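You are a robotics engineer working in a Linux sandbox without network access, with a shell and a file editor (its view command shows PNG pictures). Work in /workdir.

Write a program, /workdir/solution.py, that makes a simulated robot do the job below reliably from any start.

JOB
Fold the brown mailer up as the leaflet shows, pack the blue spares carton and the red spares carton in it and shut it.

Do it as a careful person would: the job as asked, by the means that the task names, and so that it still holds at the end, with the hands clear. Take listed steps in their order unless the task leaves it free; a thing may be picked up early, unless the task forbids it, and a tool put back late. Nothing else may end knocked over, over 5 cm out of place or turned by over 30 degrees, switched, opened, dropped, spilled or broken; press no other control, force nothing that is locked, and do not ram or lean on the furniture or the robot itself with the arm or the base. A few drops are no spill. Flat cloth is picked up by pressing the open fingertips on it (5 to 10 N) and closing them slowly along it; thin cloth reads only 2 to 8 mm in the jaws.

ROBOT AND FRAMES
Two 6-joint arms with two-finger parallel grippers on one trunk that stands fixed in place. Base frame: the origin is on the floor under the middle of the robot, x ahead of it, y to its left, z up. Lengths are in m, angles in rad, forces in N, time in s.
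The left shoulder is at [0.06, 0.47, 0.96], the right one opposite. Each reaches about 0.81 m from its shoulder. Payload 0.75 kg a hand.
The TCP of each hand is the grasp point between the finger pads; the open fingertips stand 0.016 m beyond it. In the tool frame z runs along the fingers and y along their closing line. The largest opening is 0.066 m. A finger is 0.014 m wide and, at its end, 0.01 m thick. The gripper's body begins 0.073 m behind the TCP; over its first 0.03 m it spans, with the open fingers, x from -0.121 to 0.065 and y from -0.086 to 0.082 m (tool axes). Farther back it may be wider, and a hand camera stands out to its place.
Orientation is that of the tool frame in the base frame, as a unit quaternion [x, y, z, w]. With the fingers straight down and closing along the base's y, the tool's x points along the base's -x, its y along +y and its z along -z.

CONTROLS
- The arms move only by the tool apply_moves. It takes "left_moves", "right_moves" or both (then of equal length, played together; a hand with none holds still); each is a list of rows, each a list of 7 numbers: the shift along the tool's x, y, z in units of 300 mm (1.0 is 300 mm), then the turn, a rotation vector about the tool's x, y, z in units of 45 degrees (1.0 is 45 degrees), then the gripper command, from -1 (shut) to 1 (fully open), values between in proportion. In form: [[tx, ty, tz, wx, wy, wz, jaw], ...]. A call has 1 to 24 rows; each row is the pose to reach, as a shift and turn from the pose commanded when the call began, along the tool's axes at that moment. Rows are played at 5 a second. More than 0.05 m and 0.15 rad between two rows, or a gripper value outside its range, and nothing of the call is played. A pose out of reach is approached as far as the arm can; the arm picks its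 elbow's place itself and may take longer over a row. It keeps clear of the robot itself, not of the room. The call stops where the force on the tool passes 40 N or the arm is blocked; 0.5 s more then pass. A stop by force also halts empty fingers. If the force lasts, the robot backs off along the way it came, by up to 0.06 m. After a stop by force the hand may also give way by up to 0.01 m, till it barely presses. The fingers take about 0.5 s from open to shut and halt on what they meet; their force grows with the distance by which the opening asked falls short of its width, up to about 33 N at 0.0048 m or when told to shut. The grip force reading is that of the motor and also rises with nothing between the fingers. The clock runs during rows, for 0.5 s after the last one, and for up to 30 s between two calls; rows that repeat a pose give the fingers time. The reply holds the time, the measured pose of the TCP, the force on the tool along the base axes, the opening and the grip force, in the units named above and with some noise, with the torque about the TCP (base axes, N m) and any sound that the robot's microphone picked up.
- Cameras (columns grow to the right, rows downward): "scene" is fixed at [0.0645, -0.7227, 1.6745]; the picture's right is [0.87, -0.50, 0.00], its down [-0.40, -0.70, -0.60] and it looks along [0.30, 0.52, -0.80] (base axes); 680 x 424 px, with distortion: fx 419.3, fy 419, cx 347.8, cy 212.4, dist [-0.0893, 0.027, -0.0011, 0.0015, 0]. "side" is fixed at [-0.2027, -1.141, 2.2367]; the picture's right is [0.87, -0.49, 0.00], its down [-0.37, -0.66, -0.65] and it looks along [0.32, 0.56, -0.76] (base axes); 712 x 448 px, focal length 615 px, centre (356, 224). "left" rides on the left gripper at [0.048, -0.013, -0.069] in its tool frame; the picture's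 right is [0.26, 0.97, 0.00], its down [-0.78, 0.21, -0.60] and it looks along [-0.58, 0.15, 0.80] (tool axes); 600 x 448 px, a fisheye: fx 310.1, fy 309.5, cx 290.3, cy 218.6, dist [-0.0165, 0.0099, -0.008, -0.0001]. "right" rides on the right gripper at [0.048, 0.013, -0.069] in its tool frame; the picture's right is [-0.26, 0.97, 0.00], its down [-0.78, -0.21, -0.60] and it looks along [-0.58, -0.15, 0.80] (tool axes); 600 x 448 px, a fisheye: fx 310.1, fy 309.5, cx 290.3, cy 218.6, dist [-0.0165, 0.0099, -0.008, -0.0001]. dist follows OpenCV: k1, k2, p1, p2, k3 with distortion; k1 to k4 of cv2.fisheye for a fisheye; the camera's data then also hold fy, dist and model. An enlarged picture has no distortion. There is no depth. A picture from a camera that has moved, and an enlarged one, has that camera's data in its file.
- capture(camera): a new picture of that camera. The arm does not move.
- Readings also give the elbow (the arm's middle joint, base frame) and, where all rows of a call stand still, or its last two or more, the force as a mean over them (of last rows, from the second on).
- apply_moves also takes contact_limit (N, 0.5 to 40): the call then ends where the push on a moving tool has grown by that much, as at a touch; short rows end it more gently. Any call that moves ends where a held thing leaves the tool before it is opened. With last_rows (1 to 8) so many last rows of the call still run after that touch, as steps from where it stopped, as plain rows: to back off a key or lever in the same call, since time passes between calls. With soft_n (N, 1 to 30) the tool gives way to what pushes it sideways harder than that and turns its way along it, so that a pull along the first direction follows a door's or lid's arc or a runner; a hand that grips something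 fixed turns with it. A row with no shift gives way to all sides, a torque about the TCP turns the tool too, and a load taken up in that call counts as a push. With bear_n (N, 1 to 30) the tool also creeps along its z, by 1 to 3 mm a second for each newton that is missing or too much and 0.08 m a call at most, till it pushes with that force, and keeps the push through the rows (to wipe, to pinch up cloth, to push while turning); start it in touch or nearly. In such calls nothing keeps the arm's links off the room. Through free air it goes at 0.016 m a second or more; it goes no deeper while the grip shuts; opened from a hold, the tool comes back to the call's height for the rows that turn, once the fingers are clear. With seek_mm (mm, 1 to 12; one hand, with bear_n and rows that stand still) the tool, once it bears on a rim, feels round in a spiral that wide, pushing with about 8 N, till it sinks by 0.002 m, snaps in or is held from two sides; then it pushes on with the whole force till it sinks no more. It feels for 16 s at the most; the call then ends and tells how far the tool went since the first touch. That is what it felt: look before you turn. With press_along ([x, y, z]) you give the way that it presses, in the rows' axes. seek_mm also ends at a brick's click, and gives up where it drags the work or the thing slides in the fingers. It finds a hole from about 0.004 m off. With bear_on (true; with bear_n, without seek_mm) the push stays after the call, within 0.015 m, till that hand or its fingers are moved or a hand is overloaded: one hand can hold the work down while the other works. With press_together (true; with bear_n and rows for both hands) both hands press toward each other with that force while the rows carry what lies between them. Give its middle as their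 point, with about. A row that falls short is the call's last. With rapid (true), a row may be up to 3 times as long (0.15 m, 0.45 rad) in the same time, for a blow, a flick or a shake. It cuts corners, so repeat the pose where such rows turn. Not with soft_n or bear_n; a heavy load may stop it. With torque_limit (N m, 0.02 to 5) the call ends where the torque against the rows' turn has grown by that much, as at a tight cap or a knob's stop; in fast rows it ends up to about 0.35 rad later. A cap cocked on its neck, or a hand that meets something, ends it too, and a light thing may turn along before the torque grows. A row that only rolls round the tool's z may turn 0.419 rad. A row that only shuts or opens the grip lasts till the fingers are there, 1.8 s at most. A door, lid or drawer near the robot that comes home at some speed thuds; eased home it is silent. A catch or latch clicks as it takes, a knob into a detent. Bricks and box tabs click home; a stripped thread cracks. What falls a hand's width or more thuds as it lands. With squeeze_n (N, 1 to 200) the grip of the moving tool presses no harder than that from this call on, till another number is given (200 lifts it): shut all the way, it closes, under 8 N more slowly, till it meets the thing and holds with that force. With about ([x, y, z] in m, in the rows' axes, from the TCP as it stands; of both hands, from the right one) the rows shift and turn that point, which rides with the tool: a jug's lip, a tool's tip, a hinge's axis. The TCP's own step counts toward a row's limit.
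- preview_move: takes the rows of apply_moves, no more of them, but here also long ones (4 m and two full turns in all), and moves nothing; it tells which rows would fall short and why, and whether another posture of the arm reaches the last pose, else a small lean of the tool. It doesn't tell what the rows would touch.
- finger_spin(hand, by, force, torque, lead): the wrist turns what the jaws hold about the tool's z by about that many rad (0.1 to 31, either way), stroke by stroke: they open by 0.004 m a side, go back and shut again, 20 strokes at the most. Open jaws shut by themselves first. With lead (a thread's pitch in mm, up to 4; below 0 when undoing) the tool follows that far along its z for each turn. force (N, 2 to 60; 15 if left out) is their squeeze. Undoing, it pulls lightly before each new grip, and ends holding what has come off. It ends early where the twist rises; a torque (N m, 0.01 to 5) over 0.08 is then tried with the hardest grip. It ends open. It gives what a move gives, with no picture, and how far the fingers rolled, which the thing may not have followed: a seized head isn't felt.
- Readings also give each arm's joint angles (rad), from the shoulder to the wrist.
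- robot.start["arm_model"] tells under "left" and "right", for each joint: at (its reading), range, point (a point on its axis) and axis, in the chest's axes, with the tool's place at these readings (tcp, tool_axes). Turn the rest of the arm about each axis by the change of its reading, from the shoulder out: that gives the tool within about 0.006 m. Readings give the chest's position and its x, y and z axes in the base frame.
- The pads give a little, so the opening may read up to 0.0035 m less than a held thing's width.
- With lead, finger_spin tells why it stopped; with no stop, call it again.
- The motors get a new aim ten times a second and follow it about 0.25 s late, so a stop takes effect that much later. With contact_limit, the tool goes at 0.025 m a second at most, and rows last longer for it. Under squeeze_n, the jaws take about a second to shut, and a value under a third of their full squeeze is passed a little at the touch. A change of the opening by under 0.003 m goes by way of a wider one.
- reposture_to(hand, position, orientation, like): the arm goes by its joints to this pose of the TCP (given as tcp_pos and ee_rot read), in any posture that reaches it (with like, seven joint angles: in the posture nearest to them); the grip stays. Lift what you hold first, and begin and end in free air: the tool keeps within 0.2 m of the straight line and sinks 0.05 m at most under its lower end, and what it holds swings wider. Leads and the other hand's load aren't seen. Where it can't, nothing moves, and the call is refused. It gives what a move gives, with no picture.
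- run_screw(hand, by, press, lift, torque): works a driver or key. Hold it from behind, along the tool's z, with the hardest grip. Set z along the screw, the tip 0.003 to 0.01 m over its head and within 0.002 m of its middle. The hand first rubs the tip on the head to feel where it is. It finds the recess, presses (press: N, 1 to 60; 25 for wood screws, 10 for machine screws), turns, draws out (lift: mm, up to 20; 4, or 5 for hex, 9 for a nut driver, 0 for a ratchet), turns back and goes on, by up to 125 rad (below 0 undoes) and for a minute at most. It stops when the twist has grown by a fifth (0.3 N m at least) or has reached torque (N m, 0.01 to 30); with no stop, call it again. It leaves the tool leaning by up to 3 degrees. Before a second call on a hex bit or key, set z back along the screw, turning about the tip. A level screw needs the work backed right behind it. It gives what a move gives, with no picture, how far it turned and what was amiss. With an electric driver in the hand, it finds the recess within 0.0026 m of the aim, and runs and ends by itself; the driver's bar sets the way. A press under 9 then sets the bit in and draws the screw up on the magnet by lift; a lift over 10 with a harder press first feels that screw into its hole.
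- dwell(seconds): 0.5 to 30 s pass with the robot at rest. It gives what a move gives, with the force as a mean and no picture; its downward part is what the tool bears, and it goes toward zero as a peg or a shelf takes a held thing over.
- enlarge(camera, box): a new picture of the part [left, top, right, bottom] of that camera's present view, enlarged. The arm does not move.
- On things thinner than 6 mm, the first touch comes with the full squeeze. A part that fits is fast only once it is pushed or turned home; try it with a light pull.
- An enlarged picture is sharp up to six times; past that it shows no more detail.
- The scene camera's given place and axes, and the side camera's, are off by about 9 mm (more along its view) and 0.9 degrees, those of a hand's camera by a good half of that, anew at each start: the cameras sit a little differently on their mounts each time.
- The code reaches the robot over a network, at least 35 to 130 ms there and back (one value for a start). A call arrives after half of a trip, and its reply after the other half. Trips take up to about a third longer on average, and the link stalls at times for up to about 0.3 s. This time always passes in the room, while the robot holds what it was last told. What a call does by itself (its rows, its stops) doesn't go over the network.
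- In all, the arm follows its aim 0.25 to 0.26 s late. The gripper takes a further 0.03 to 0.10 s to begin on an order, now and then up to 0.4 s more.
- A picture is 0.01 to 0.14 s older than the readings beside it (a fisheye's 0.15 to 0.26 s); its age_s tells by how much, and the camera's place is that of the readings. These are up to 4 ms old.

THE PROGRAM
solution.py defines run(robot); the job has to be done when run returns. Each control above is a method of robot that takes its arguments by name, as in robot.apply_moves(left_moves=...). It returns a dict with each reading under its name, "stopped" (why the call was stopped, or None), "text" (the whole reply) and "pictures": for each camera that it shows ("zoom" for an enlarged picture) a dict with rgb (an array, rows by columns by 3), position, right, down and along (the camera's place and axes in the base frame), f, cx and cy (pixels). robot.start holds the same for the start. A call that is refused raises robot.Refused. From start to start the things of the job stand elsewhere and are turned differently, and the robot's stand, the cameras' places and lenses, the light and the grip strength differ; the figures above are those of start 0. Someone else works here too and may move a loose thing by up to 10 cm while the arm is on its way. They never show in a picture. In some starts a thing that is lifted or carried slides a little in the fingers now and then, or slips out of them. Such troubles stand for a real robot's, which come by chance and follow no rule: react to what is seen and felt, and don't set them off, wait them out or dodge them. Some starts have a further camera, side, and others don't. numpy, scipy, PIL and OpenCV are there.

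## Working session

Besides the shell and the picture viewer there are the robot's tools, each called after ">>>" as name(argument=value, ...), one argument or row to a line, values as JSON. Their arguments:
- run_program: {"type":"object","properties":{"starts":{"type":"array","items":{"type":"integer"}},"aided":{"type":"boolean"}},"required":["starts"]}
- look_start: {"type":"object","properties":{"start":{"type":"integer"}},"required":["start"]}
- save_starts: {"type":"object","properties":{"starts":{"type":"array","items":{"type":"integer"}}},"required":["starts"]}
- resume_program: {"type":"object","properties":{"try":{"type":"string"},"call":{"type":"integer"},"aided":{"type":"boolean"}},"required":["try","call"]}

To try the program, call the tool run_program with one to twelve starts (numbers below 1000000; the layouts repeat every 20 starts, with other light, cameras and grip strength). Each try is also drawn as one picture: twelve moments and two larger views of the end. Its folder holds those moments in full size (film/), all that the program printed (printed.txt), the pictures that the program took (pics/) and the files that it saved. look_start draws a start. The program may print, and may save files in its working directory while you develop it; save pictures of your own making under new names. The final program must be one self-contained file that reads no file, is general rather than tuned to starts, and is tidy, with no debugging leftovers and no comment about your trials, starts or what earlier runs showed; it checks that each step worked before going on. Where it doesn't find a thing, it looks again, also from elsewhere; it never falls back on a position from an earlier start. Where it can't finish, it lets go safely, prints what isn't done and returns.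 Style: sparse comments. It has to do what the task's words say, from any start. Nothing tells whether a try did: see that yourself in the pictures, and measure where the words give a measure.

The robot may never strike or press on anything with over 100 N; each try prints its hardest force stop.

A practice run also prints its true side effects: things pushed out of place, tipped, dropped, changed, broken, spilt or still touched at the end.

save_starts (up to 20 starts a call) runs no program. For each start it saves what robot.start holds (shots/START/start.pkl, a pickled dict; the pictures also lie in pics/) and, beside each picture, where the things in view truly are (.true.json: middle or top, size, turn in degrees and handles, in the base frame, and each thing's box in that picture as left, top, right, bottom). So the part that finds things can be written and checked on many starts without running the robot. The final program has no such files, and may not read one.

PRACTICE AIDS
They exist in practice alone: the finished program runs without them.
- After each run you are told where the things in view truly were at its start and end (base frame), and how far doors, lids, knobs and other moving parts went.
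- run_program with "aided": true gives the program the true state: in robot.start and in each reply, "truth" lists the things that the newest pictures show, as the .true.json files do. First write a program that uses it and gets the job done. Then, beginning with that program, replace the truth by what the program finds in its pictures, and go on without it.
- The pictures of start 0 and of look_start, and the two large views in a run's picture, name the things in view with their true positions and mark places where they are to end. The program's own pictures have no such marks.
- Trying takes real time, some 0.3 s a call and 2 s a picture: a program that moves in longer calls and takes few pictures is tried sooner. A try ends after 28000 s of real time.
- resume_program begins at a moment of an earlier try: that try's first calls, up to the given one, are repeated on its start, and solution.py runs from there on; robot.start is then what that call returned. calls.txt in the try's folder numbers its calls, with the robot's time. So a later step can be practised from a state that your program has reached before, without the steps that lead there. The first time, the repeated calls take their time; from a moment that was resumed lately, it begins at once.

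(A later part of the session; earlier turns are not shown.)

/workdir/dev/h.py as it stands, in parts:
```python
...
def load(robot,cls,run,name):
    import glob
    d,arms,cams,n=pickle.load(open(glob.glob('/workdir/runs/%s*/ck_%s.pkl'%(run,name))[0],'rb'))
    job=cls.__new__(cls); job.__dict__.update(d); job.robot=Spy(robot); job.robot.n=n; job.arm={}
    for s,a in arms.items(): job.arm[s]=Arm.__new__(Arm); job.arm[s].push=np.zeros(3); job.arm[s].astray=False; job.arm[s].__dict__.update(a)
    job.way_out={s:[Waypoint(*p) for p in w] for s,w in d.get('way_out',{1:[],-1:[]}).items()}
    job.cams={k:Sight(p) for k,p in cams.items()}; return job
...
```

```bash
cd /workdir && for f in h.py f.py mk.sh dry.py l.sh m.py vv.py x2.py x5.py x6.py t18.py ss.py grip.py; do echo "#### $f"; cat dev/$f; done
```

```text
#### h.py
# ---- dev harness
import pickle, time as _time
LOG=open('log.txt','a')
def log(*a):
    f=lambda x: np.round(x,1).tolist() if isinstance(x,np.ndarray) else (round(float(x),2) if isinstance(x,(float,np.floating)) else x)
    print(*[f(x) for x in a],file=LOG,flush=True)
SHORT={'front wall':'F','back wall':'B','lid':'Lid','tuck flap':'T','lid tuck':'T','left':'l','right':'r','front ear':'FE','back ear':'BE','outer wall':'O','wall top':'Tp','inner wall':'I','lid wing':'W'}
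def short(n):
    n=n.replace('brown mailer ','')
    for k in sorted(SHORT,key=len,reverse=True): n=n.replace(k,SHORT[k])
    return n.replace(' ','')
class Spy:
    def __init__(s,robot): s.r=robot; s.start=robot.start; s.Refused=robot.Refused; s.n=0; s.truth={}; s.pics=[]; s.t=0; s.tt=-1; s.moved=True
    def __getattr__(s,name):
        def call(**kw):
            s.n+=1; r=getattr(s.r,name)(**kw); s.t=r.get('time',s.t)
            if r.get('truth'):
                if s.t!=s.tt and name in('capture','enlarge') and s.moved: s.truth={}; s.moved=False
                if name in('capture','enlarge'): s.truth.update({short(t['name']):t for t in r['truth']})
                else: s.truth={short(t['name']):t for t in r['truth']}; s.moved=True
            if name in('apply_moves','reposture_to'):
                extra=[l for l in r['text'].split('\n') if not l.startswith(('stops so far','time','left_','right_','chest','left joints','right joints'))]
                if extra: log('   TEXT',s.n,' | '.join(extra)[:300])
            return r
        return call
def tstr(job):
    T=job.robot.truth; m=T.get('brownmailer')
    out=' '.join('%s=%d'%(k,round(t['now'])) for k,t in sorted(T.items()) if 'now' in t and abs(t['now'])>1.5)
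    if m and job.place is not None:
        out+='  | box err %.0f %.0f %.1f tilt %s'%(*((np.array(m['centre'][:2])-job.place[:2])*1000),np.degrees(wrap(np.radians(m['yaw']+90)-job.place[2])),m['tilt'])
    return out
def watch(job,name,at=None,size=0.5,cam='scene'):
    at=getattr(job,'focus',(30,0,50)) if at is None else at; size=getattr(job,'size',size)
    S=job.cams[cam]; P=carry(job.base,np.array(at)/1000); uv=S.pixels(P); w=size*S.focal/np.linalg.norm(P-S.pose[:3,3])/2
    Hh,W=S.light.shape
    p=job.robot.enlarge(camera=cam,box=[int(b) for b in (max(0,uv[0]-w),max(0,uv[1]-w*.62),min(W,uv[0]+w),min(Hh,uv[1]+w*.62))])['pictures']['zoom']
    cv2.imwrite(name+'.png',p['rgb'][:,:,::-1]); log('##',name,job.robot.n,tstr(job))
def hand(job,side,name):
    S=job.see(side); cv2.imwrite(name+'.png',S.lens['rgb'][:,:,::-1]); pickle.dump((S.lens,S.pose,job.robot.truth,job.place,job.table),open(name+'.pkl','wb')); log('##',name,job.robot.n,tstr(job)); return S
def st(job,side,tag=''):
    a=job.arm[side]; B=job.base[:3,:3]
    log('  ',tag,a.name[0],'tip',job.where(side),'err',B.T@(a.tip-a.aim)[:3,3]*1000,'F',B.T@a.force,'w',a.width*1000,'q',np.degrees(a.joints).round().astype(int).tolist())
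def sa(job,side,tag=''):
    a=job.arm[side]; B=job.base[:3,:3]
    log('  ',tag,a.name[0],job.where(side),'e',B.T@(a.tip-a.aim)[:3,3]*1000,'w',a.width*1000,tstr(job))
def snap(job):
    m=job.robot.truth.get('brownmailer')
    if m: job.place=np.array([*m['centre'][:2],np.radians(m['yaw']+90)])
def save(job,name):
    d={k:v for k,v in job.__dict__.items() if k not in('robot','arm','cams')}; d['way_out']={s:[tuple(p) for p in w] for s,w in job.way_out.items()}
    pickle.dump((d,{s:a.__dict__ for s,a in job.arm.items()},{k:c.lens for k,c in job.cams.items()},job.robot.n),open('ck_'+name+'.pkl','wb')); log('CHECKPOINT',name,'call',job.robot.n,'t',job.robot.t)
def begin(robot,cls):
    job=cls(Spy(robot)); job.cams={k:Sight(p) for k,p in robot.start['pictures'].items()}; return job
def load(robot,cls,run,name):
    import glob
    d,arms,cams,n=pickle.load(open(glob.glob('/workdir/runs/%s*/ck_%s.pkl'%(run,name))[0],'rb'))
    job=cls.__new__(cls); job.__dict__.update(d); job.robot=Spy(robot); job.robot.n=n; job.arm={}
    for s,a in arms.items(): job.arm[s]=Arm.__new__(Arm); job.arm[s].push=np.zeros(3); job.arm[s].astray=False; job.arm[s].__dict__.update(a)
    job.way_out={s:[Waypoint(*p) for p in w] for s,w in d.get('way_out',{1:[],-1:[]}).items()}
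    job.cams={k:Sight(p) for k,p in cams.items()}; return job
KEYS={'F':'front','B':'back','Lid':'lid','T':'tuck'}
for _s,_c in((LEFT,'l'),(RIGHT,'r')):
    for _k,_n in dict(FE='front ear',BE='back ear',O='outer',Tp='top',I='inner',W='wing').items(): KEYS[_c+_k]=(_n,_s)
def tang(job):
    for k,t in job.robot.truth.items():
        if k in KEYS: job.angles[KEYS[k]]=t['now']
def loc(job,name,*sides):
    S=[]
    for s in sides:
        S.append(job.see(s)); tang(job); cv2.imwrite(name+NAME[s][0]+'.png',S[-1].lens['rgb'][:,:,::-1])
    pickle.dump(([(x.lens,x.pose) for x in S],dict(job.angles),job.place,job.table,job.robot.truth),open(name+'.pkl','wb'))
    free=[n for n in ('back',) if job.angles.get(n,0)>5 and 'B' not in job.robot.truth]; best=None
    for b in ((0,-12,12) if free else (0,)):
        A=lambda x:{**job.angles,**{n:job.angles[n]+b+a for n,a in zip(free,x[3:])}}
        build=lambda x:(PATTERN.fold(flat_pose(*(job.place+x[:3]),job.table),A(x)),[None]*len(S))
        d,_=refine(S,build,[.01,.01,.08]+[8]*len(free),(20,12,8,5,3)); g=[agreement(x,build(d)[0]) for x in S]
        if best is None or sum(a for a,_ in g)>best[0]: best=(sum(a for a,_ in g),d,A(d),g)
    _,d,job.angles,g=best; d=d[:3]; job.place=job.place+d
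    log('##',name,job.robot.n,'moved',d*[1000,1000,57.3],g,'back',job.angles.get('back',0.),tstr(job))
DRY=False
def look(j,name,*sides):
    loc(j,name,*sides)
def chain(B,L,T,r=209.5):
    p=np.array([51.5,1.5]); a=0
    for ang,ln in ((B,58.1),(L,99.8),(T,51.6)):
        a+=ang; d=min(ln,r); p=p+d*np.array([cosd(a),sind(a)]); r-=d
        if r<=0: break
    return p,a
def touch(j,P,n,R,force=0,step=30,jaw=None):
    n=np.array(n,float); k=R.T@n
    tip=np.array(P)+1.5*n+R@np.array([7*np.tanh(k[0]*6),9*np.tanh(k[1]*6),0])
    return j.at(*tip,R,jaw,step,-force*n)
def run_way(j,side,way,n=4,tag=''):
    for k in range(0,len(way),n):
        j.move({side:way[k:k+n]}); sa(j,side,tag)
def sweep(*a): pass
#### f.py
class Dev(Folder):
    k=0
    def trace(j,side,tag,pic=False):
        sa(j,side,tag)
        if pic: j.k+=1; watch(j,'w%02d'%j.k,size=.42); tang(j)
    def observe(j,*sides):
        if DRY: return
        j.k+=1; watch(j,'w%02d'%j.k,size=.42); tang(j); loc(j,'o%02d'%j.k,*sides)
def dev(robot,run,name):
    j=load(robot,Dev,run,name)
    if not hasattr(j,'way_out'): j.way_out={s:[] for s in SIDES}
    return j
def fake(j,**k):
    if DRY:
        for a,b in k.items(): j.angles[KEYS[a]]=b
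#### mk.sh
#!/bin/bash
cd /workdir; cat src/[a-y]_*.py dev/h.py dev/f.py dev/$1.py > solution.py; python3 -c "import ast;ast.parse(open('solution.py').read())"; date
#### dry.py
"""dry run of solution.py: reach, wrist posture, clearances. usage: dry.py [x y yaw]"""
import os,sys,pickle; os.chdir('/workdir/v')
exec(open('/workdir/solution.py').read()); exec(open('/workdir/dev/grip.py').read())
DRY=True
_g=np.mgrid[-110:262:4,-218:219:4].reshape(2,-1).T/1000; _g=np.column_stack([_g,np.zeros(len(_g))]); _o=PATTERN.panel_at(_g)
CP=np.vstack([_g[_o>=0],PATTERN.points]); CO=np.r_[_o[_o>=0],PATTERN.owners]
def boxdist(P,b):
    lo=np.array(b[0::2]); hi=np.array(b[1::2]); d=np.maximum(lo-P,P-hi)
    return np.where((d<0).all(1),d.max(1),np.linalg.norm(np.maximum(d,0),axis=1))
def boxpts(b,n=5): return np.stack(np.meshgrid(*[np.linspace(b[2*k],b[2*k+1],max(2,int((b[2*k+1]-b[2*k])/12)+2)) for k in range(3)]),-1).reshape(-1,3)
def parts(jaw): return {**BODY,**fingers((jaw+1)*33)}
def nm(n): return n if isinstance(n,str) else NAME[n[1]][0]+'.'+n[0]
def card_gap(j,T,jaw,angles=None,which=None):
    poses=PATTERN.fold(j.base,j.angles if angles is None else angles); M=poses[CO]; P=np.einsum('nij,nj->ni',M[:,:3,:3],CP)+M[:,:3,3]
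    Q=carry(inverse(T),P)*1000; out=[]
    for n,b in parts(jaw).items():
        if which and not which(n): continue
        d=boxdist(Q,b); k=d.argmin(); out.append((round(d[k]-1.5),n,nm(PATTERN.names[CO[k]])))
    return min(out)
def hand_gap(Ta,ja,Tb,jb):
    P=np.vstack([boxpts(b) for b in parts(ja).values()]); Q=carry(inverse(Tb)@Ta,P/1000)*1000
    return min((round(boxdist(Q,b).min()),n) for n,b in parts(jb).items())
def play(j,rows,**o):
    n=max(len(r) for r in rows.values()); hh=(999,); rep={}
    for k in range(n):
        cur={s:(j.arm[s].trace[min(k,len(j.arm[s].trace)-1)] if s in rows and j.arm[s].trace else (j.arm[s].q,j.arm[s].jaw)) for s in SIDES}
        T={s:j.arm[s].forward(cur[s][0]+j.arm[s].offsets) for s in SIDES}
        hh=min(hh,hand_gap(T[LEFT],cur[LEFT][1],T[RIGHT],cur[RIGHT][1]))
        for s in rows:
            P=carry(T[s],np.vstack([boxpts(b) for b in BODY.values()])/1000)
            rep.setdefault(s,[]).append((cur[s][0],card_gap(j,T[s],cur[s][1],which=lambda n:n in BODY),card_gap(j,T[s],cur[s][1],which=lambda n:n not in BODY),P[:,2].min()-j.table,np.min(P[P[:,2]<.85,0],initial=.99)))
    txt=''
    for s,r in rep.items():
        Q=np.degrees([x[0] for x in r]); a=j.arm[s]
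        txt+=' | %s ->%s q3>%d q4 %d..%d q5>%d q6 %d..%d body%s fing%s z%d x%.2f'%(NAME[s][0],((inverse(j.base)@a.aim)[:3,3]*1000).round().astype(int).tolist(),Q[:,2].min(),Q[:,3].min(),Q[:,3].max(),np.abs(Q[:,4]).min(),Q[:,5].min(),Q[:,5].max(),min(x[1] for x in r),min(x[2] for x in r),min(x[3] for x in r)*1000,min(x[4] for x in r))
        a.sent=rows[s][-1][0] if rows[s][-1] else a.sent; a.joints=a.q.copy(); a.reading=a.forward(a.q); a.width=(a.jaw+1)*.033; a.trace=[]
    print('%2d hh%d'%(n,hh[0])+txt.replace("'",'').replace(', ',',')); j.reply={'stopped':None,'text':''}; return True
_rows=Arm.rows; _cmd=Arm.command
def command(a,q):
    a.trace=getattr(a,'trace',[])+[(q,a.jaw)]; return _cmd(a,q)
Arm.command=command; Arm.trace=[]; Hands.play=play; Hands.settle=lambda *a,**k:None
def jump(j,side,tip,like=None):
    a=j.arm[side]; q0=a.q; q,m=a.solve(tip,a.q if like is None else like); assert m<.002,'jump out of reach'
    for k in range(1,11): a.command(q0+(q-q0)*k/10)
    a.aim=tip; print('J',end=''); play(j,{side:[0]*10})
Hands.jump=jump
def sweep(j,side,key,lo,hi):
    a=j.arm[side]; T=a.forward(a.q+a.offsets)
    print('   sweep',NAME[side],key,min((card_gap(j,T,a.jaw,{**j.angles,KEYS[key]:x},lambda n:n in BODY),x) for x in range(lo,hi+1,4)),min((card_gap(j,T,a.jaw,{**j.angles,KEYS[key]:x},lambda n:n not in BODY and not n.endswith('0')),x) for x in range(lo,hi+1,4)))
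def _no(*a,**k): pass
watch=hand=st=sa=save=loc=snap=_no
log=lambda *a:print('   #',*a)
_load=load
def load(robot,cls,run,name):
    j=_load(robot,cls,run,name)
    if len(sys.argv)>3: j.place=np.array([float(sys.argv[1]),float(sys.argv[2]),np.radians(float(sys.argv[3]))])
    return j
class Fake:
    start=pickle.load(open('/workdir/shots/19/start.pkl','rb')); Refused=Exception
if __name__=='__main__': run(Fake())
#### l.sh
#!/bin/bash
d=$(ls -d /workdir/runs/* | tail -1); echo $d; cat $d/log.txt | cut -c1-${1:-220}; tail -5 $d/printed.txt
#### m.py
import sys,glob,os; sys.path.insert(0,'/workdir/dev')
from mont import *
# usage: m.py run cols scale names...
run=sys.argv[1]
d=sorted(glob.glob('/workdir/runs/*'))[-1] if run=='-' else sorted(glob.glob('/workdir/runs/%s*'%run))[0]
cols=int(sys.argv[2]); sc=float(sys.argv[3]); ims=[]
for n in sys.argv[4:]:
    for f in sorted(glob.glob(d+'/'+n+'.png')):
        im=cv2.imread(f); im=cv2.resize(im,None,fx=sc,fy=sc,interpolation=cv2.INTER_AREA)
        cv2.putText(im,os.path.basename(f)[:-4],(4,16),0,0.55,(0,0,255),2); ims.append(im)
cv2.imwrite('/workdir/v/m.png',mont(ims,cols)); print(d,len(ims))
#### vv.py
import sys; _argv=sys.argv; sys.argv=sys.argv[:1]; __name__='x'
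exec(open('/workdir/dev/dry.py').read())
import glob
def case(run,f):
    S,ang,place,table,truth=pickle.load(open(glob.glob('/workdir/runs/%s*/%s.pkl'%(run,f))[0],'rb')); ss=[]
    for lens,P in S:
        s=Sight(lens); s.pose=P; ss.append(s)
    return ss,ang,place,table,truth
def overlay(s,poses,k=2,crop=None):
    im=cv2.resize(s.lens['rgb'][:,:,::-1],None,fx=k,fy=k,interpolation=cv2.INTER_CUBIC); e=s.edges(poses,3)
    P=s.pixels(PATTERN.edge_places(poses,e['index'],e['faces'])); ok=e['clear']&(np.abs(e['shift'])<1.5)
    for p,g in zip(P,ok): cv2.circle(im,(int((p[0]+.5)*k),int((p[1]+.5)*k)),1,(0,255,0) if g else (0,0,255),-1)
    lo=np.maximum((P.min(0)-15)*k,0).astype(int); hi=((P.max(0)+15)*k).astype(int)
    return im[lo[1]:hi[1],lo[0]:hi[0]]
def hcat(ims):
    H=max(i.shape[0] for i in ims); return np.hstack([cv2.copyMakeBorder(i,0,H-i.shape[0],0,4,0) for i in ims])
#### x2.py
def run(robot):
    j=dev(robot,'046','lift')
    j.drag(np.array([.385,.125,np.radians(20)])); j.observe(*SIDES)
    j.move({LEFT:j.press(LEFT,32,0,stance(90,-8,-22),22)}); j.observe(RIGHT); save(j,'held'); sweep(j,LEFT,'F',0,142)
    for k in range(3):
        j.lift_front(); j.go_home(RIGHT); fake(j,F=30); j.observe(RIGHT)
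        if j.angle('front')>18: break
    else: return
    j.fold_front(146,8*(not DRY)); j.go_home(RIGHT); fake(j,F=80); j.observe(RIGHT)
    j.move({RIGHT:j.hold_side(RIGHT),LEFT:j.leave(LEFT)}); j.observe(LEFT); save(j,'front'); sweep(j,RIGHT,'B',0,142)
    j.fold_back(146); j.go_home(LEFT,RIGHT); j.angles['back']=70; j.observe(*SIDES); save(j,'back')
    j.drag(WORK_PLACE); j.observe(*SIDES); save(j,'work')
#### x5.py
def run(robot):
    j=dev(robot,'050','work'); j.angles['lid']=1; j.observe(*SIDES)
    for side in SIDES:
        j.move({-side:j.hold_side(-side)})
        for wall in ('back','front'):
            for k in range(2):
                j.fold_ear(wall,side,158,3*(not DRY)); fake(j,**{NAME[side][0]+wall[0].upper()+'E':88}); j.go_home(side);  j.observe(side)
                if j.angle((wall+' ear',side))>78: break
            else: return
        if side==RIGHT:
            for wall in('back','front'):
                j.right_wall(wall,side); j.go_home(side);  j.observe(side)
        j.go_home(-side)
    j.observe(*SIDES); save(j,'up')
    j.move({LEFT:j.hold_base(LEFT)}); j.observe(RIGHT); save(j,'held'); j.focus=(0,-90,40); j.size=.3
    j.lift_side(RIGHT); j.go_home(RIGHT); fake(j,rO=22); j.observe(RIGHT); save(j,'lifted')
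    if j.angle(('outer',RIGHT))<12: return
    j.roll_side(RIGHT); fake(j,rO=90,rTp=70,rI=15); j.go_home(LEFT); j.observe(LEFT); save(j,'over')
    j.pinch_side(RIGHT); j.go_home(RIGHT); j.observe(*SIDES); save(j,'right')
#### x6.py
def run(robot):
    j=dev(robot,'050','up'); j.angles['lid']=1; j.place=WORK_PLACE.copy(); fake(j,lFE=88,lBE=88,rFE=88,rO=90,rTp=90,rI=90)
    j.move({RIGHT:j.hold_base(RIGHT)})
    j.lift_side(LEFT); j.go_home(LEFT); fake(j,lO=22)
    j.roll_side(LEFT); fake(j,lO=90,lTp=85,lI=15); j.go_home(RIGHT)
    j.pinch_side(LEFT); j.go_home(LEFT)
#### t18.py
exec(open('/workdir/dev/vv.py').read())
def fold(base,angles,pz,dh):
    poses={None:base@pose(p=(0,0,CARD/2))}
    for name,parent,way,crease,_ in PATTERN.panels:
        poses[name]=poses[parent]
        if angles.get(name):
            R=turn(np.array([way[1],-way[0],0])*np.radians(angles[name])); k=name if isinstance(name,str) else name[0][-3:]
            pivot=np.array([*way,0])*(crease+dh.get(k,0))/1000+[0,0,pz/1000]
            poses[name]=poses[parent]@pose(R,pivot-R@pivot)
    return np.array([poses[n] for n in PATTERN.names])
for run,f,fix in (('052','o32',{'front':87,'back':87.3,'lid':5.5,'tuck':1}),('052','o47',{'front':87,'back':87.3,'lid':5.5,'tuck':1}),('050','o35',{'front':87,'back':87.3,'lid':5,'tuck':1}),('050','o13',{'front':87,'back':86,'lid':5,'tuck':1}),('049','o43',{'front':84,'back':52,'lid':1,'tuck':1})):
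    ss,ang,place,table,truth=case(run,f); ang.update(fix); names=['back','lid','tuck']
    def build(x): return fold(flat_pose(*(place+x[:3]),table),{**ang,**{n:ang[n]+a for n,a in zip(names,x[3:6])}},x[6],dict(zip(('front','back','ear','lid'),x[7:11]))),[s.pose@nudge(x[11+6*k:17+6*k]) for k,s in enumerate(ss)]
    x,info=refine(ss,build,[.01,.01,.08,1,1,1,2,2,2,2,2]+([.002]*3+[.01]*3)*2,(12,8,5,3,3,3))
    P,C=build(x); print(run,f,x[3:11].round(1),np.sqrt(np.diag(np.linalg.inv(info)))[3:11].round(1),[agreement(s,P,c) for s,c in zip(ss,C)]); print('    cams',(x[11:].reshape(2,6)*([1000]*3+[57.3]*3)).round(1).tolist())
#### ss.py
import sys; sys.argv=sys.argv[:1]; __name__='x'
exec(open('/workdir/dev/dry.py').read())
import itertools
def judge(j,side,tip,R,jaw,angles,skip=()):
    a=j.arm[side]; T=j.at(*tip,R).tip; q=a.posture(T)
    if q is None: return None
    Tt=a.forward(q+a.offsets); off=np.degrees(np.linalg.norm(turn_of((Tt@TO_TIP)[:3,:3]@T[:3,:3].T)))
    P=carry(Tt,np.vstack([boxpts(b) for b in BODY.values()])/1000)
    return dict(q=np.degrees(q).round().astype(int).tolist(),off=round(off,1),body=card_gap(j,Tt,jaw,angles,lambda n:n in BODY),fing=card_gap(j,Tt,jaw,angles,lambda n:n not in BODY and n[-1] in '23'),x=round(np.min(P[P[:,2]<.85,0],initial=.99),3),z=round((P[:,2].min()-j.table)*1000))
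def merit(r):
    if r is None: return -99
    return min(r['body'][0]-4,2*r['fing'][0]+4,(abs(r['q'][4])-12)*1.5,(172-abs(r['q'][5]))*.8,(r['x']-.18)*1000,r['z']-10,20-5*r['off'])
#### grip.py
# boxes in tool frame (mm, TCP origin): x0,x1,y0,y1,z0,z1
BODY={'rail':(-32,32,-86,86,-100,-73),'mid':(-36,36,-35,35,-125,-73),'bigcam':(-121,-68,-24,24,-135,-88),'arm':(-70,-30,-14,14,-130,-100),'smallcam':(38,65,-22,22,-92,-66),'wrist':(-22,22,-28,28,-215,-125)}
def fingers(w):
    out={}
    for s in(1,-1):
        for k,(z0,z1,hx,t) in enumerate([(0,16,7,10),(-20,0,11,14),(-42,-20,17,21),(-73,-42,25,28)]):
            y=sorted([s*w/2,s*(w/2+t)]); out['f%d%d'%(s,k)]=(-hx,hx,*y,z0,z1)
    return out
```

```bash
cd /workdir && ls shots/19 shots/19/pics && python3 - <<'E'
import json,glob
f=sorted(glob.glob('shots/19/pics/*scene*.true.json'))[0]
d=json.load(open(f))
for t in (d if isinstance(d,list) else d['things']): print(json.dumps(t)[:420])
E
ls v | head -80
```

```text
shots/19:
pics
start.pkl

shots/19/pics:
000_left.json
000_left.png
000_left.true.json
000_right.json
000_right.png
000_right.true.json
000_scene.json
000_scene.png
000_scene.true.json
000_side.json
000_side.png
000_side.true.json
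{"name": "brown mailer", "centre": [0.351, 0.015, 0.741], "size": [0.186, 0.103, 0.003], "yaw": -65.0, "tilt": 0, "foot_top_z": [0.74, 0.743], "box": [235, 199, 317, 275]}
{"name": "blue spares carton", "centre": [0.625, -0.107, 0.748], "size": [0.056, 0.04, 0.017], "yaw": 157.0, "tilt": 0, "foot_top_z": [0.74, 0.757], "box": [339, 329, 382, 374]}
{"name": "brown mailer inside", "top": [0.354, 0.017, 0.743], "size": [0.142, 0.076], "yaw": -65.0}
{"name": "red spares carton", "centre": [0.524, -0.144, 0.748], "size": [0.05, 0.036, 0.017], "yaw": -38.0, "tilt": 0, "foot_top_z": [0.74, 0.757], "box": [279, 317, 308, 354]}
{"name": "brown mailer right inner wall", "centre": [0.429, -0.154, 0.741], "handles": [[0.437, -0.173, 0.741]], "moves": "turns", "axis": [-0.91, -0.42, 0.0], "pivot": [0.417, -0.129, 0.741], "now": -0.0, "shut_open": [90.0, 0.0], "box": [212, 294, 279, 331]}
{"name": "brown mailer right wall top", "centre": [0.416, -0.126, 0.741], "moves": "turns", "axis": [-0.91, -0.42, 0.0], "pivot": [0.414, -0.123, 0.741], "now": -0.0, "shut_open": [90.0, 0.0], "box": [224, 291, 279, 303]}
{"name": "brown mailer right outer wall", "centre": [0.402, -0.096, 0.741], "moves": "turns", "axis": [-0.91, -0.42, 0.0], "pivot": [0.39, -0.07, 0.741], "now": -0.0, "shut_open": [90.0, 0.0], "box": [222, 266, 292, 301]}
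{"name": "brown mailer right front ear", "centre": [0.326, -0.12, 0.741], "handles": [[0.337, -0.134, 0.741]], "moves": "turns", "axis": [-0.91, -0.42, 0.0], "pivot": [0.315, -0.101, 0.741], "now": -0.0, "shut_open": [90.0, 0.0], "box": [203, 260, 235, 285]}
{"name": "fifth rib", "centre": [0.459, -0.373, 0.762], "size": [0.004, 0.1, 0.02], "yaw": 0.0, "tilt": 0, "foot_top_z": [0.752, 0.772], "box": [122, 392, 177, 435]}
{"name": "third rib", "centre": [0.491, -0.369, 0.762], "size": [0.004, 0.116, 0.02], "yaw": 0.0, "tilt": 0, "foot_top_z": [0.752, 0.772], "box": [152, 399, 198, 436]}
{"name": "brown mailer left outer wall", "centre": [0.3, 0.126, 0.741], "moves": "turns", "axis": [0.91, 0.42, 0.0], "pivot": [0.312, 0.1, 0.741], "now": -0.0, "shut_open": [90.0, 0.0], "box": [268, 181, 325, 205]}
{"name": "brown mailer right back ear", "centre": [0.47, -0.054, 0.741], "handles": [[0.473, -0.071, 0.741]], "moves": "turns", "axis": [-0.91, -0.42, 0.0], "pivot": [0.462, -0.033, 0.741], "now": 0.0, "shut_open": [90.0, 0.0], "box": [286, 273, 323, 298]}
{"name": "brown mailer left wall top", "centre": [0.286, 0.156, 0.741], "moves": "turns", "axis": [0.91, 0.42, 0.0], "pivot": [0.288, 0.152, 0.741], "now": -0.0, "shut_open": [90.0, 0.0], "box": [278, 179, 323, 187]}
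{"name": "brown mailer left back ear", "centre": [0.376, 0.15, 0.741], "handles": [[0.365, 0.164, 0.741]], "moves": "turns", "axis": [0.91, 0.42, 0.0], "pivot": [0.387, 0.131, 0.741], "now": 0.0, "shut_open": [90.0, 0.0], "box": [318, 192, 346, 210]}
{"name": "brown mailer left inner wall", "centre": [0.273, 0.184, 0.741], "handles": [[0.264, 0.203, 0.741]], "moves": "turns", "axis": [0.91, 0.42, 0.0], "pivot": [0.285, 0.159, 0.741], "now": -0.0, "shut_open": [90.0, 0.0], "box": [279, 165, 328, 186]}
{"name": "seventh rib", "centre": [0.523, -0.377, 0.762], "size": [0.004, 0.084, 0.02], "yaw": 0.0, "tilt": 0, "foot_top_z": [0.752, 0.772], "box": [185, 426, 201, 436]}
blank.png
leaf.png
log.txt
m.png
rect.png
rect0.png
scene0.png
scene18.png
scene9.png
```

```bash
cd /workdir && cat > dev/t20.py <<'E'
import pickle,glob,numpy as np
for run in ('050','052','049'):
  for f in sorted(glob.glob('/workdir/runs/%s*/o*.pkl'%run))[::6]:
    S,ang,place,table,T=pickle.load(open(f,'rb'))
    m=T.get('brownmailer')
    if not m: continue
    y=np.radians(m['yaw']+90); R=np.array([[np.cos(y),np.sin(y),0],[-np.sin(y),np.cos(y),0],[0,0,1]]); c=np.array([*m['centre'][:2],.74])
    print(f[-20:],m['centre'],m['yaw'],m['size'])
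    for k,t in T.items():
        if 'pivot' in t and k in('B','F','Lid','T','rW','lW','rBE','lBE','rFE','rO'): print('   ',k,t['now'],'piv',(R@(np.array(t['pivot'])-c)*1000).round(0),'c',(R@(np.array(t['centre'])-c)*1000).round(0))
E
python3 dev/t20.py | head -90
```

```text
/050_start19/o13.pkl [0.38, 0.125, 0.742] -67.0 [0.186, 0.103, 0.003]
    lW 0.0 piv [ 54.  83. 108.] c [ 54. 103. 110.]
    rW 0.1 piv [ 53. -82. 108.] c [  53. -103.  110.]
    rFE -12.9 piv [-53. -89.  31.] c [ -58. -111.   29.]
    lBE -11.1 piv [54. 90. 31.] c [ 58. 112.  29.]
    rBE -11.1 piv [ 53. -90.  31.] c [  57. -112.   29.]
    T 0.8 piv [ 52.  -0. 159.] c [ 51.   0. 185.]
/050_start19/o32.pkl [0.385, 0.065, 0.742] -82.0 [0.186, 0.103, 0.003]
    lBE 54.8 piv [54. 89. 31.] c [ 36. 102.  30.]
    lW 0.0 piv [ 53.  81. 108.] c [ 53. 103. 110.]
    rW 1.5 piv [ 51. -83. 108.] c [  50. -104.  110.]
    rFE 55.0 piv [-55. -89.  31.] c [ -37. -103.   31.]
    F 84.6 piv [-51.   0.   2.] c [-53.   0.  30.]
    B 87.3 piv [51. -0.  2.] c [53. -0. 31.]
/052_start19/o15.pkl [0.375, 0.07, 0.741] -86.0 [0.186, 0.103, 0.003]
    lW 0.0 piv [ 66.  82. 107.] c [ 65. 103. 109.]
    rW 0.1 piv [ 65. -83. 107.] c [  65. -104.  109.]
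    rFE -12.9 piv [-53. -90.  31.] c [ -59. -112.   29.]
    lBE -11.1 piv [56. 89. 31.] c [ 60. 112.  28.]
    rO 0.0 piv [ -1. -93.   1.] c [  -1. -122.    2.]
    rBE -11.1 piv [ 56. -90.  31.] c [  60. -112.   28.]
/052_start19/o31.pkl [0.382, 0.068, 0.742] -86.0 [0.186, 0.103, 0.003]
    lBE 54.6 piv [52. 91. 31.] c [ 34. 104.  30.]
    lW 0.0 piv [ 51.  83. 108.] c [ 50. 104. 110.]
    rW 0.9 piv [ 51. -82. 108.] c [  51. -103.  110.]
    F 87.3 piv [-51.   1.   2.] c [-53.  -0.  30.]
    B 87.4 piv [51.  0.  2.] c [53.  0. 31.]
    rFE 99.4 piv [-52. -90.  31.] c [-30. -86.  30.]
/049_start19/o21.pkl [0.39, 0.068, 0.742] -90.0 [0.186, 0.103, 0.003]
    rO -0.0 piv [  0. -93.   2.] c [   0. -123.    1.]
    rFE -12.8 piv [-53. -90.  31.] c [ -58. -112.   29.]
    rBE -0.9 piv [ 61. -90.  30.] c [  61. -113.   28.]
    rW 0.1 piv [ 85. -82. 102.] c [  86. -103.  104.]
    lW 0.0 piv [ 85.  82. 102.] c [ 86. 103. 104.]
    F 86.3 piv [-51.   0.   1.] c [-53.   0.  30.]
    B 71.8 piv [52.  0.  2.] c [61.  0. 29.]
```

View /workdir/v/leaf.png

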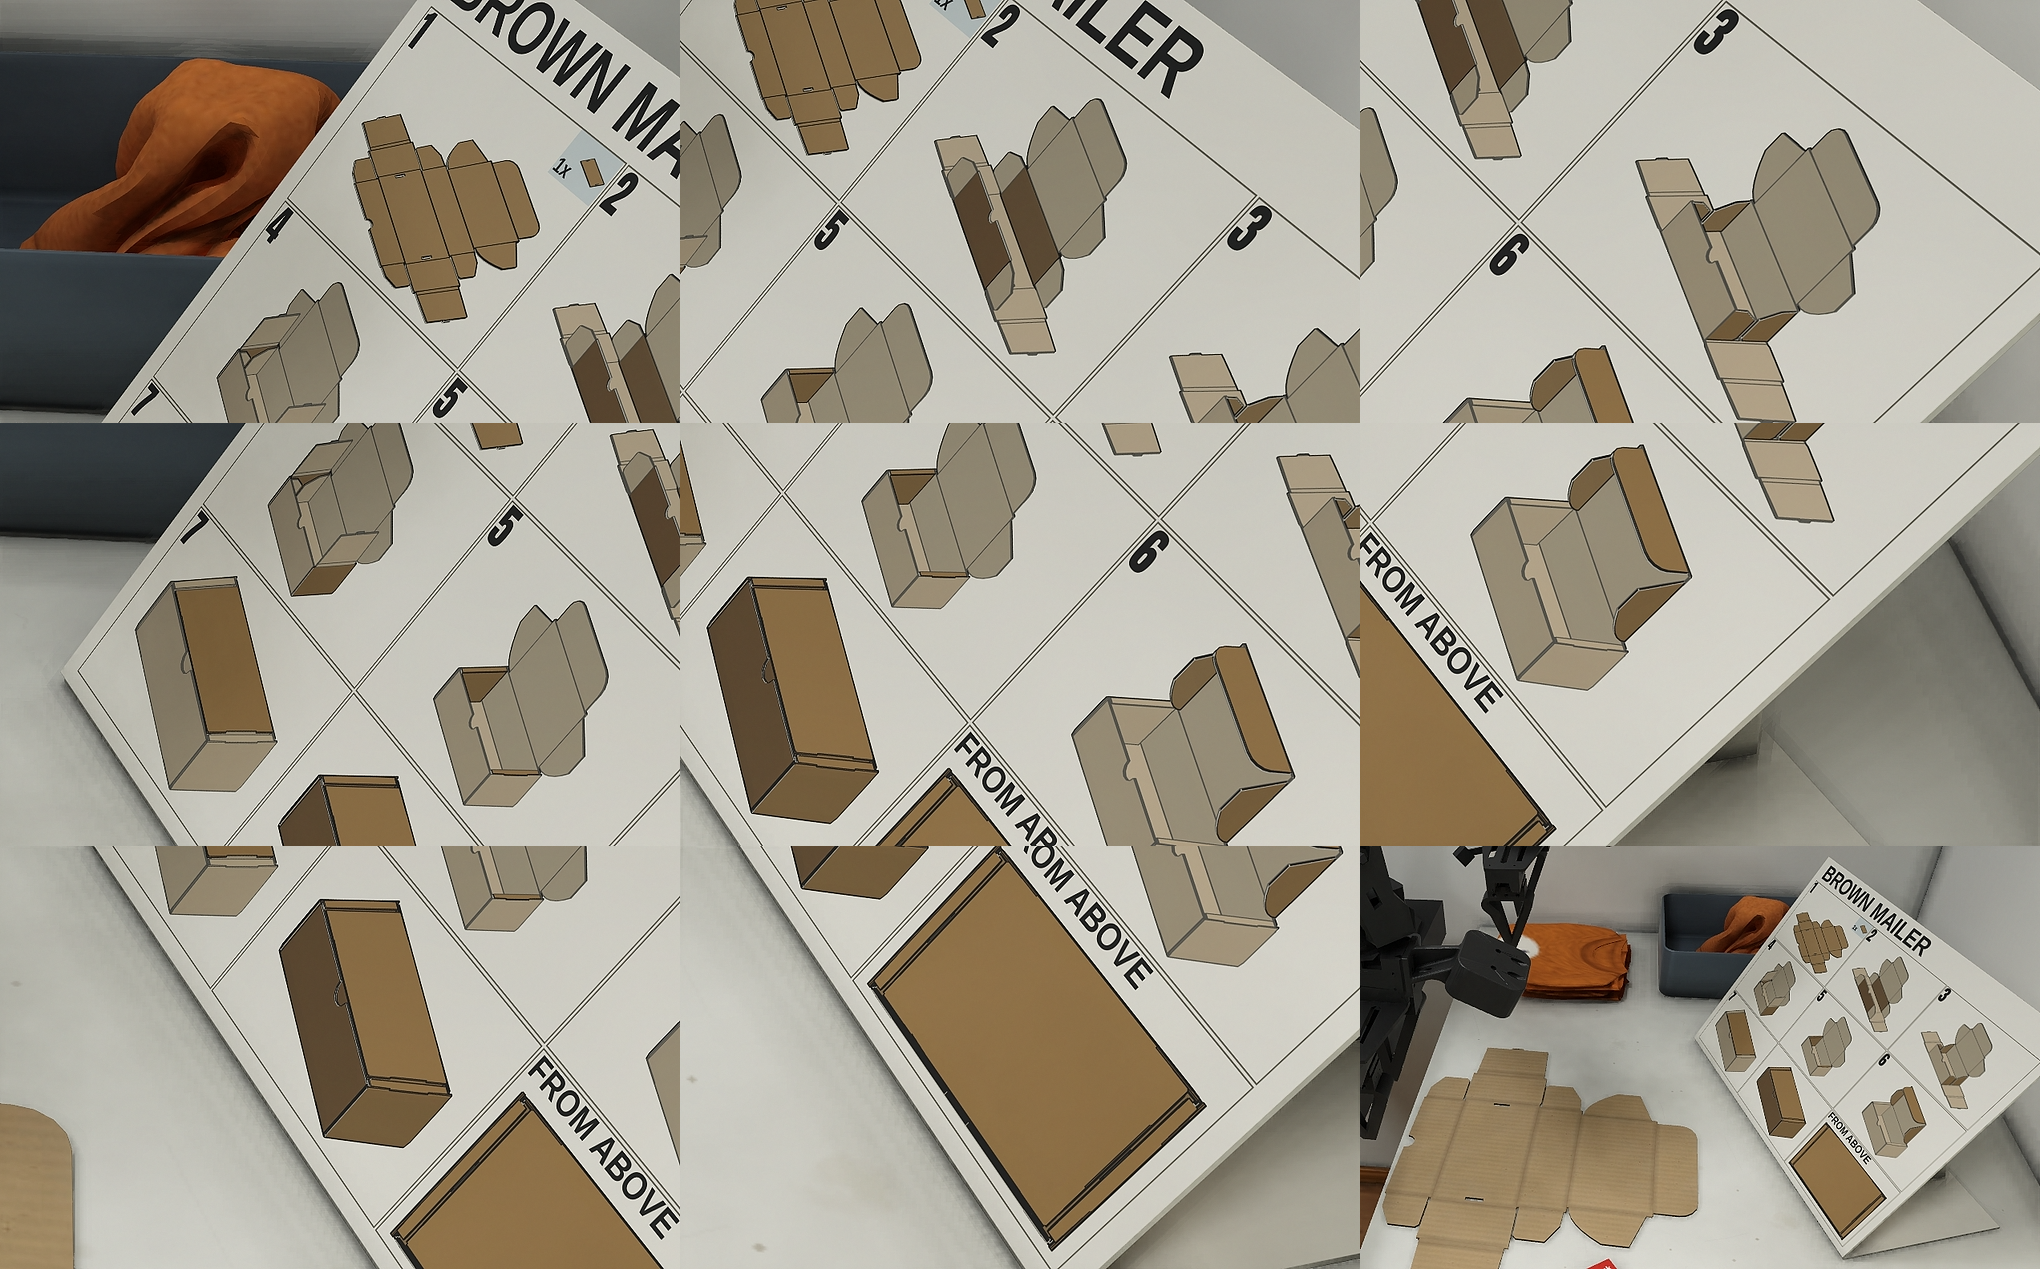

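```bash
cd /workdir
ls runs/052*/ | tr '\n' ' ' | cut -c1-1500; python3 - <<'E'
import cv2,glob,numpy as np
d=glob.glob('/workdir/runs/052*')[0]
fs=sorted(glob.glob(d+'/o*[lr].png'))
print(fs[-6:])
ims=[cv2.resize(cv2.imread(f),None,fx=1.6,fy=1.6,interpolation=cv2.INTER_CUBIC) for f in (d+'/o47l.png',d+'/o47r.png')]
cv2.imwrite('/workdir/v/m.png',np.hstack(ims))
E
```

```text
calls.txt ck_held.pkl ck_lifted.pkl ck_over.pkl ck_right.pkl ck_up.pkl film film.png log.txt o15.pkl o15l.png o15r.png o18.pkl o18l.png o21.pkl o21l.png o24.pkl o24r.png o27.pkl o27r.png o29.pkl o29r.png o31.pkl o31r.png o32.pkl o32l.png o32r.png o33.pkl o33r.png o35.pkl o35r.png o38.pkl o38l.png o47.pkl o47l.png o47r.png pics printed.txt solution.py w15.png w16.png w17.png w18.png w19.png w20.png w21.png w22.png w23.png w24.png w25.png w26.png w27.png w28.png w29.png w30.png w31.png w32.png w33.png w34.png w35.png w36.png w37.png w38.png w39.png w40.png w41.png w42.png w43.png w44.png w45.png w46.png w47.png 
['/workdir/runs/052_start19/o32r.png', '/workdir/runs/052_start19/o33r.png', '/workdir/runs/052_start19/o35r.png', '/workdir/runs/052_start19/o38l.png', '/workdir/runs/052_start19/o47l.png', '/workdir/runs/052_start19/o47r.png']
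```

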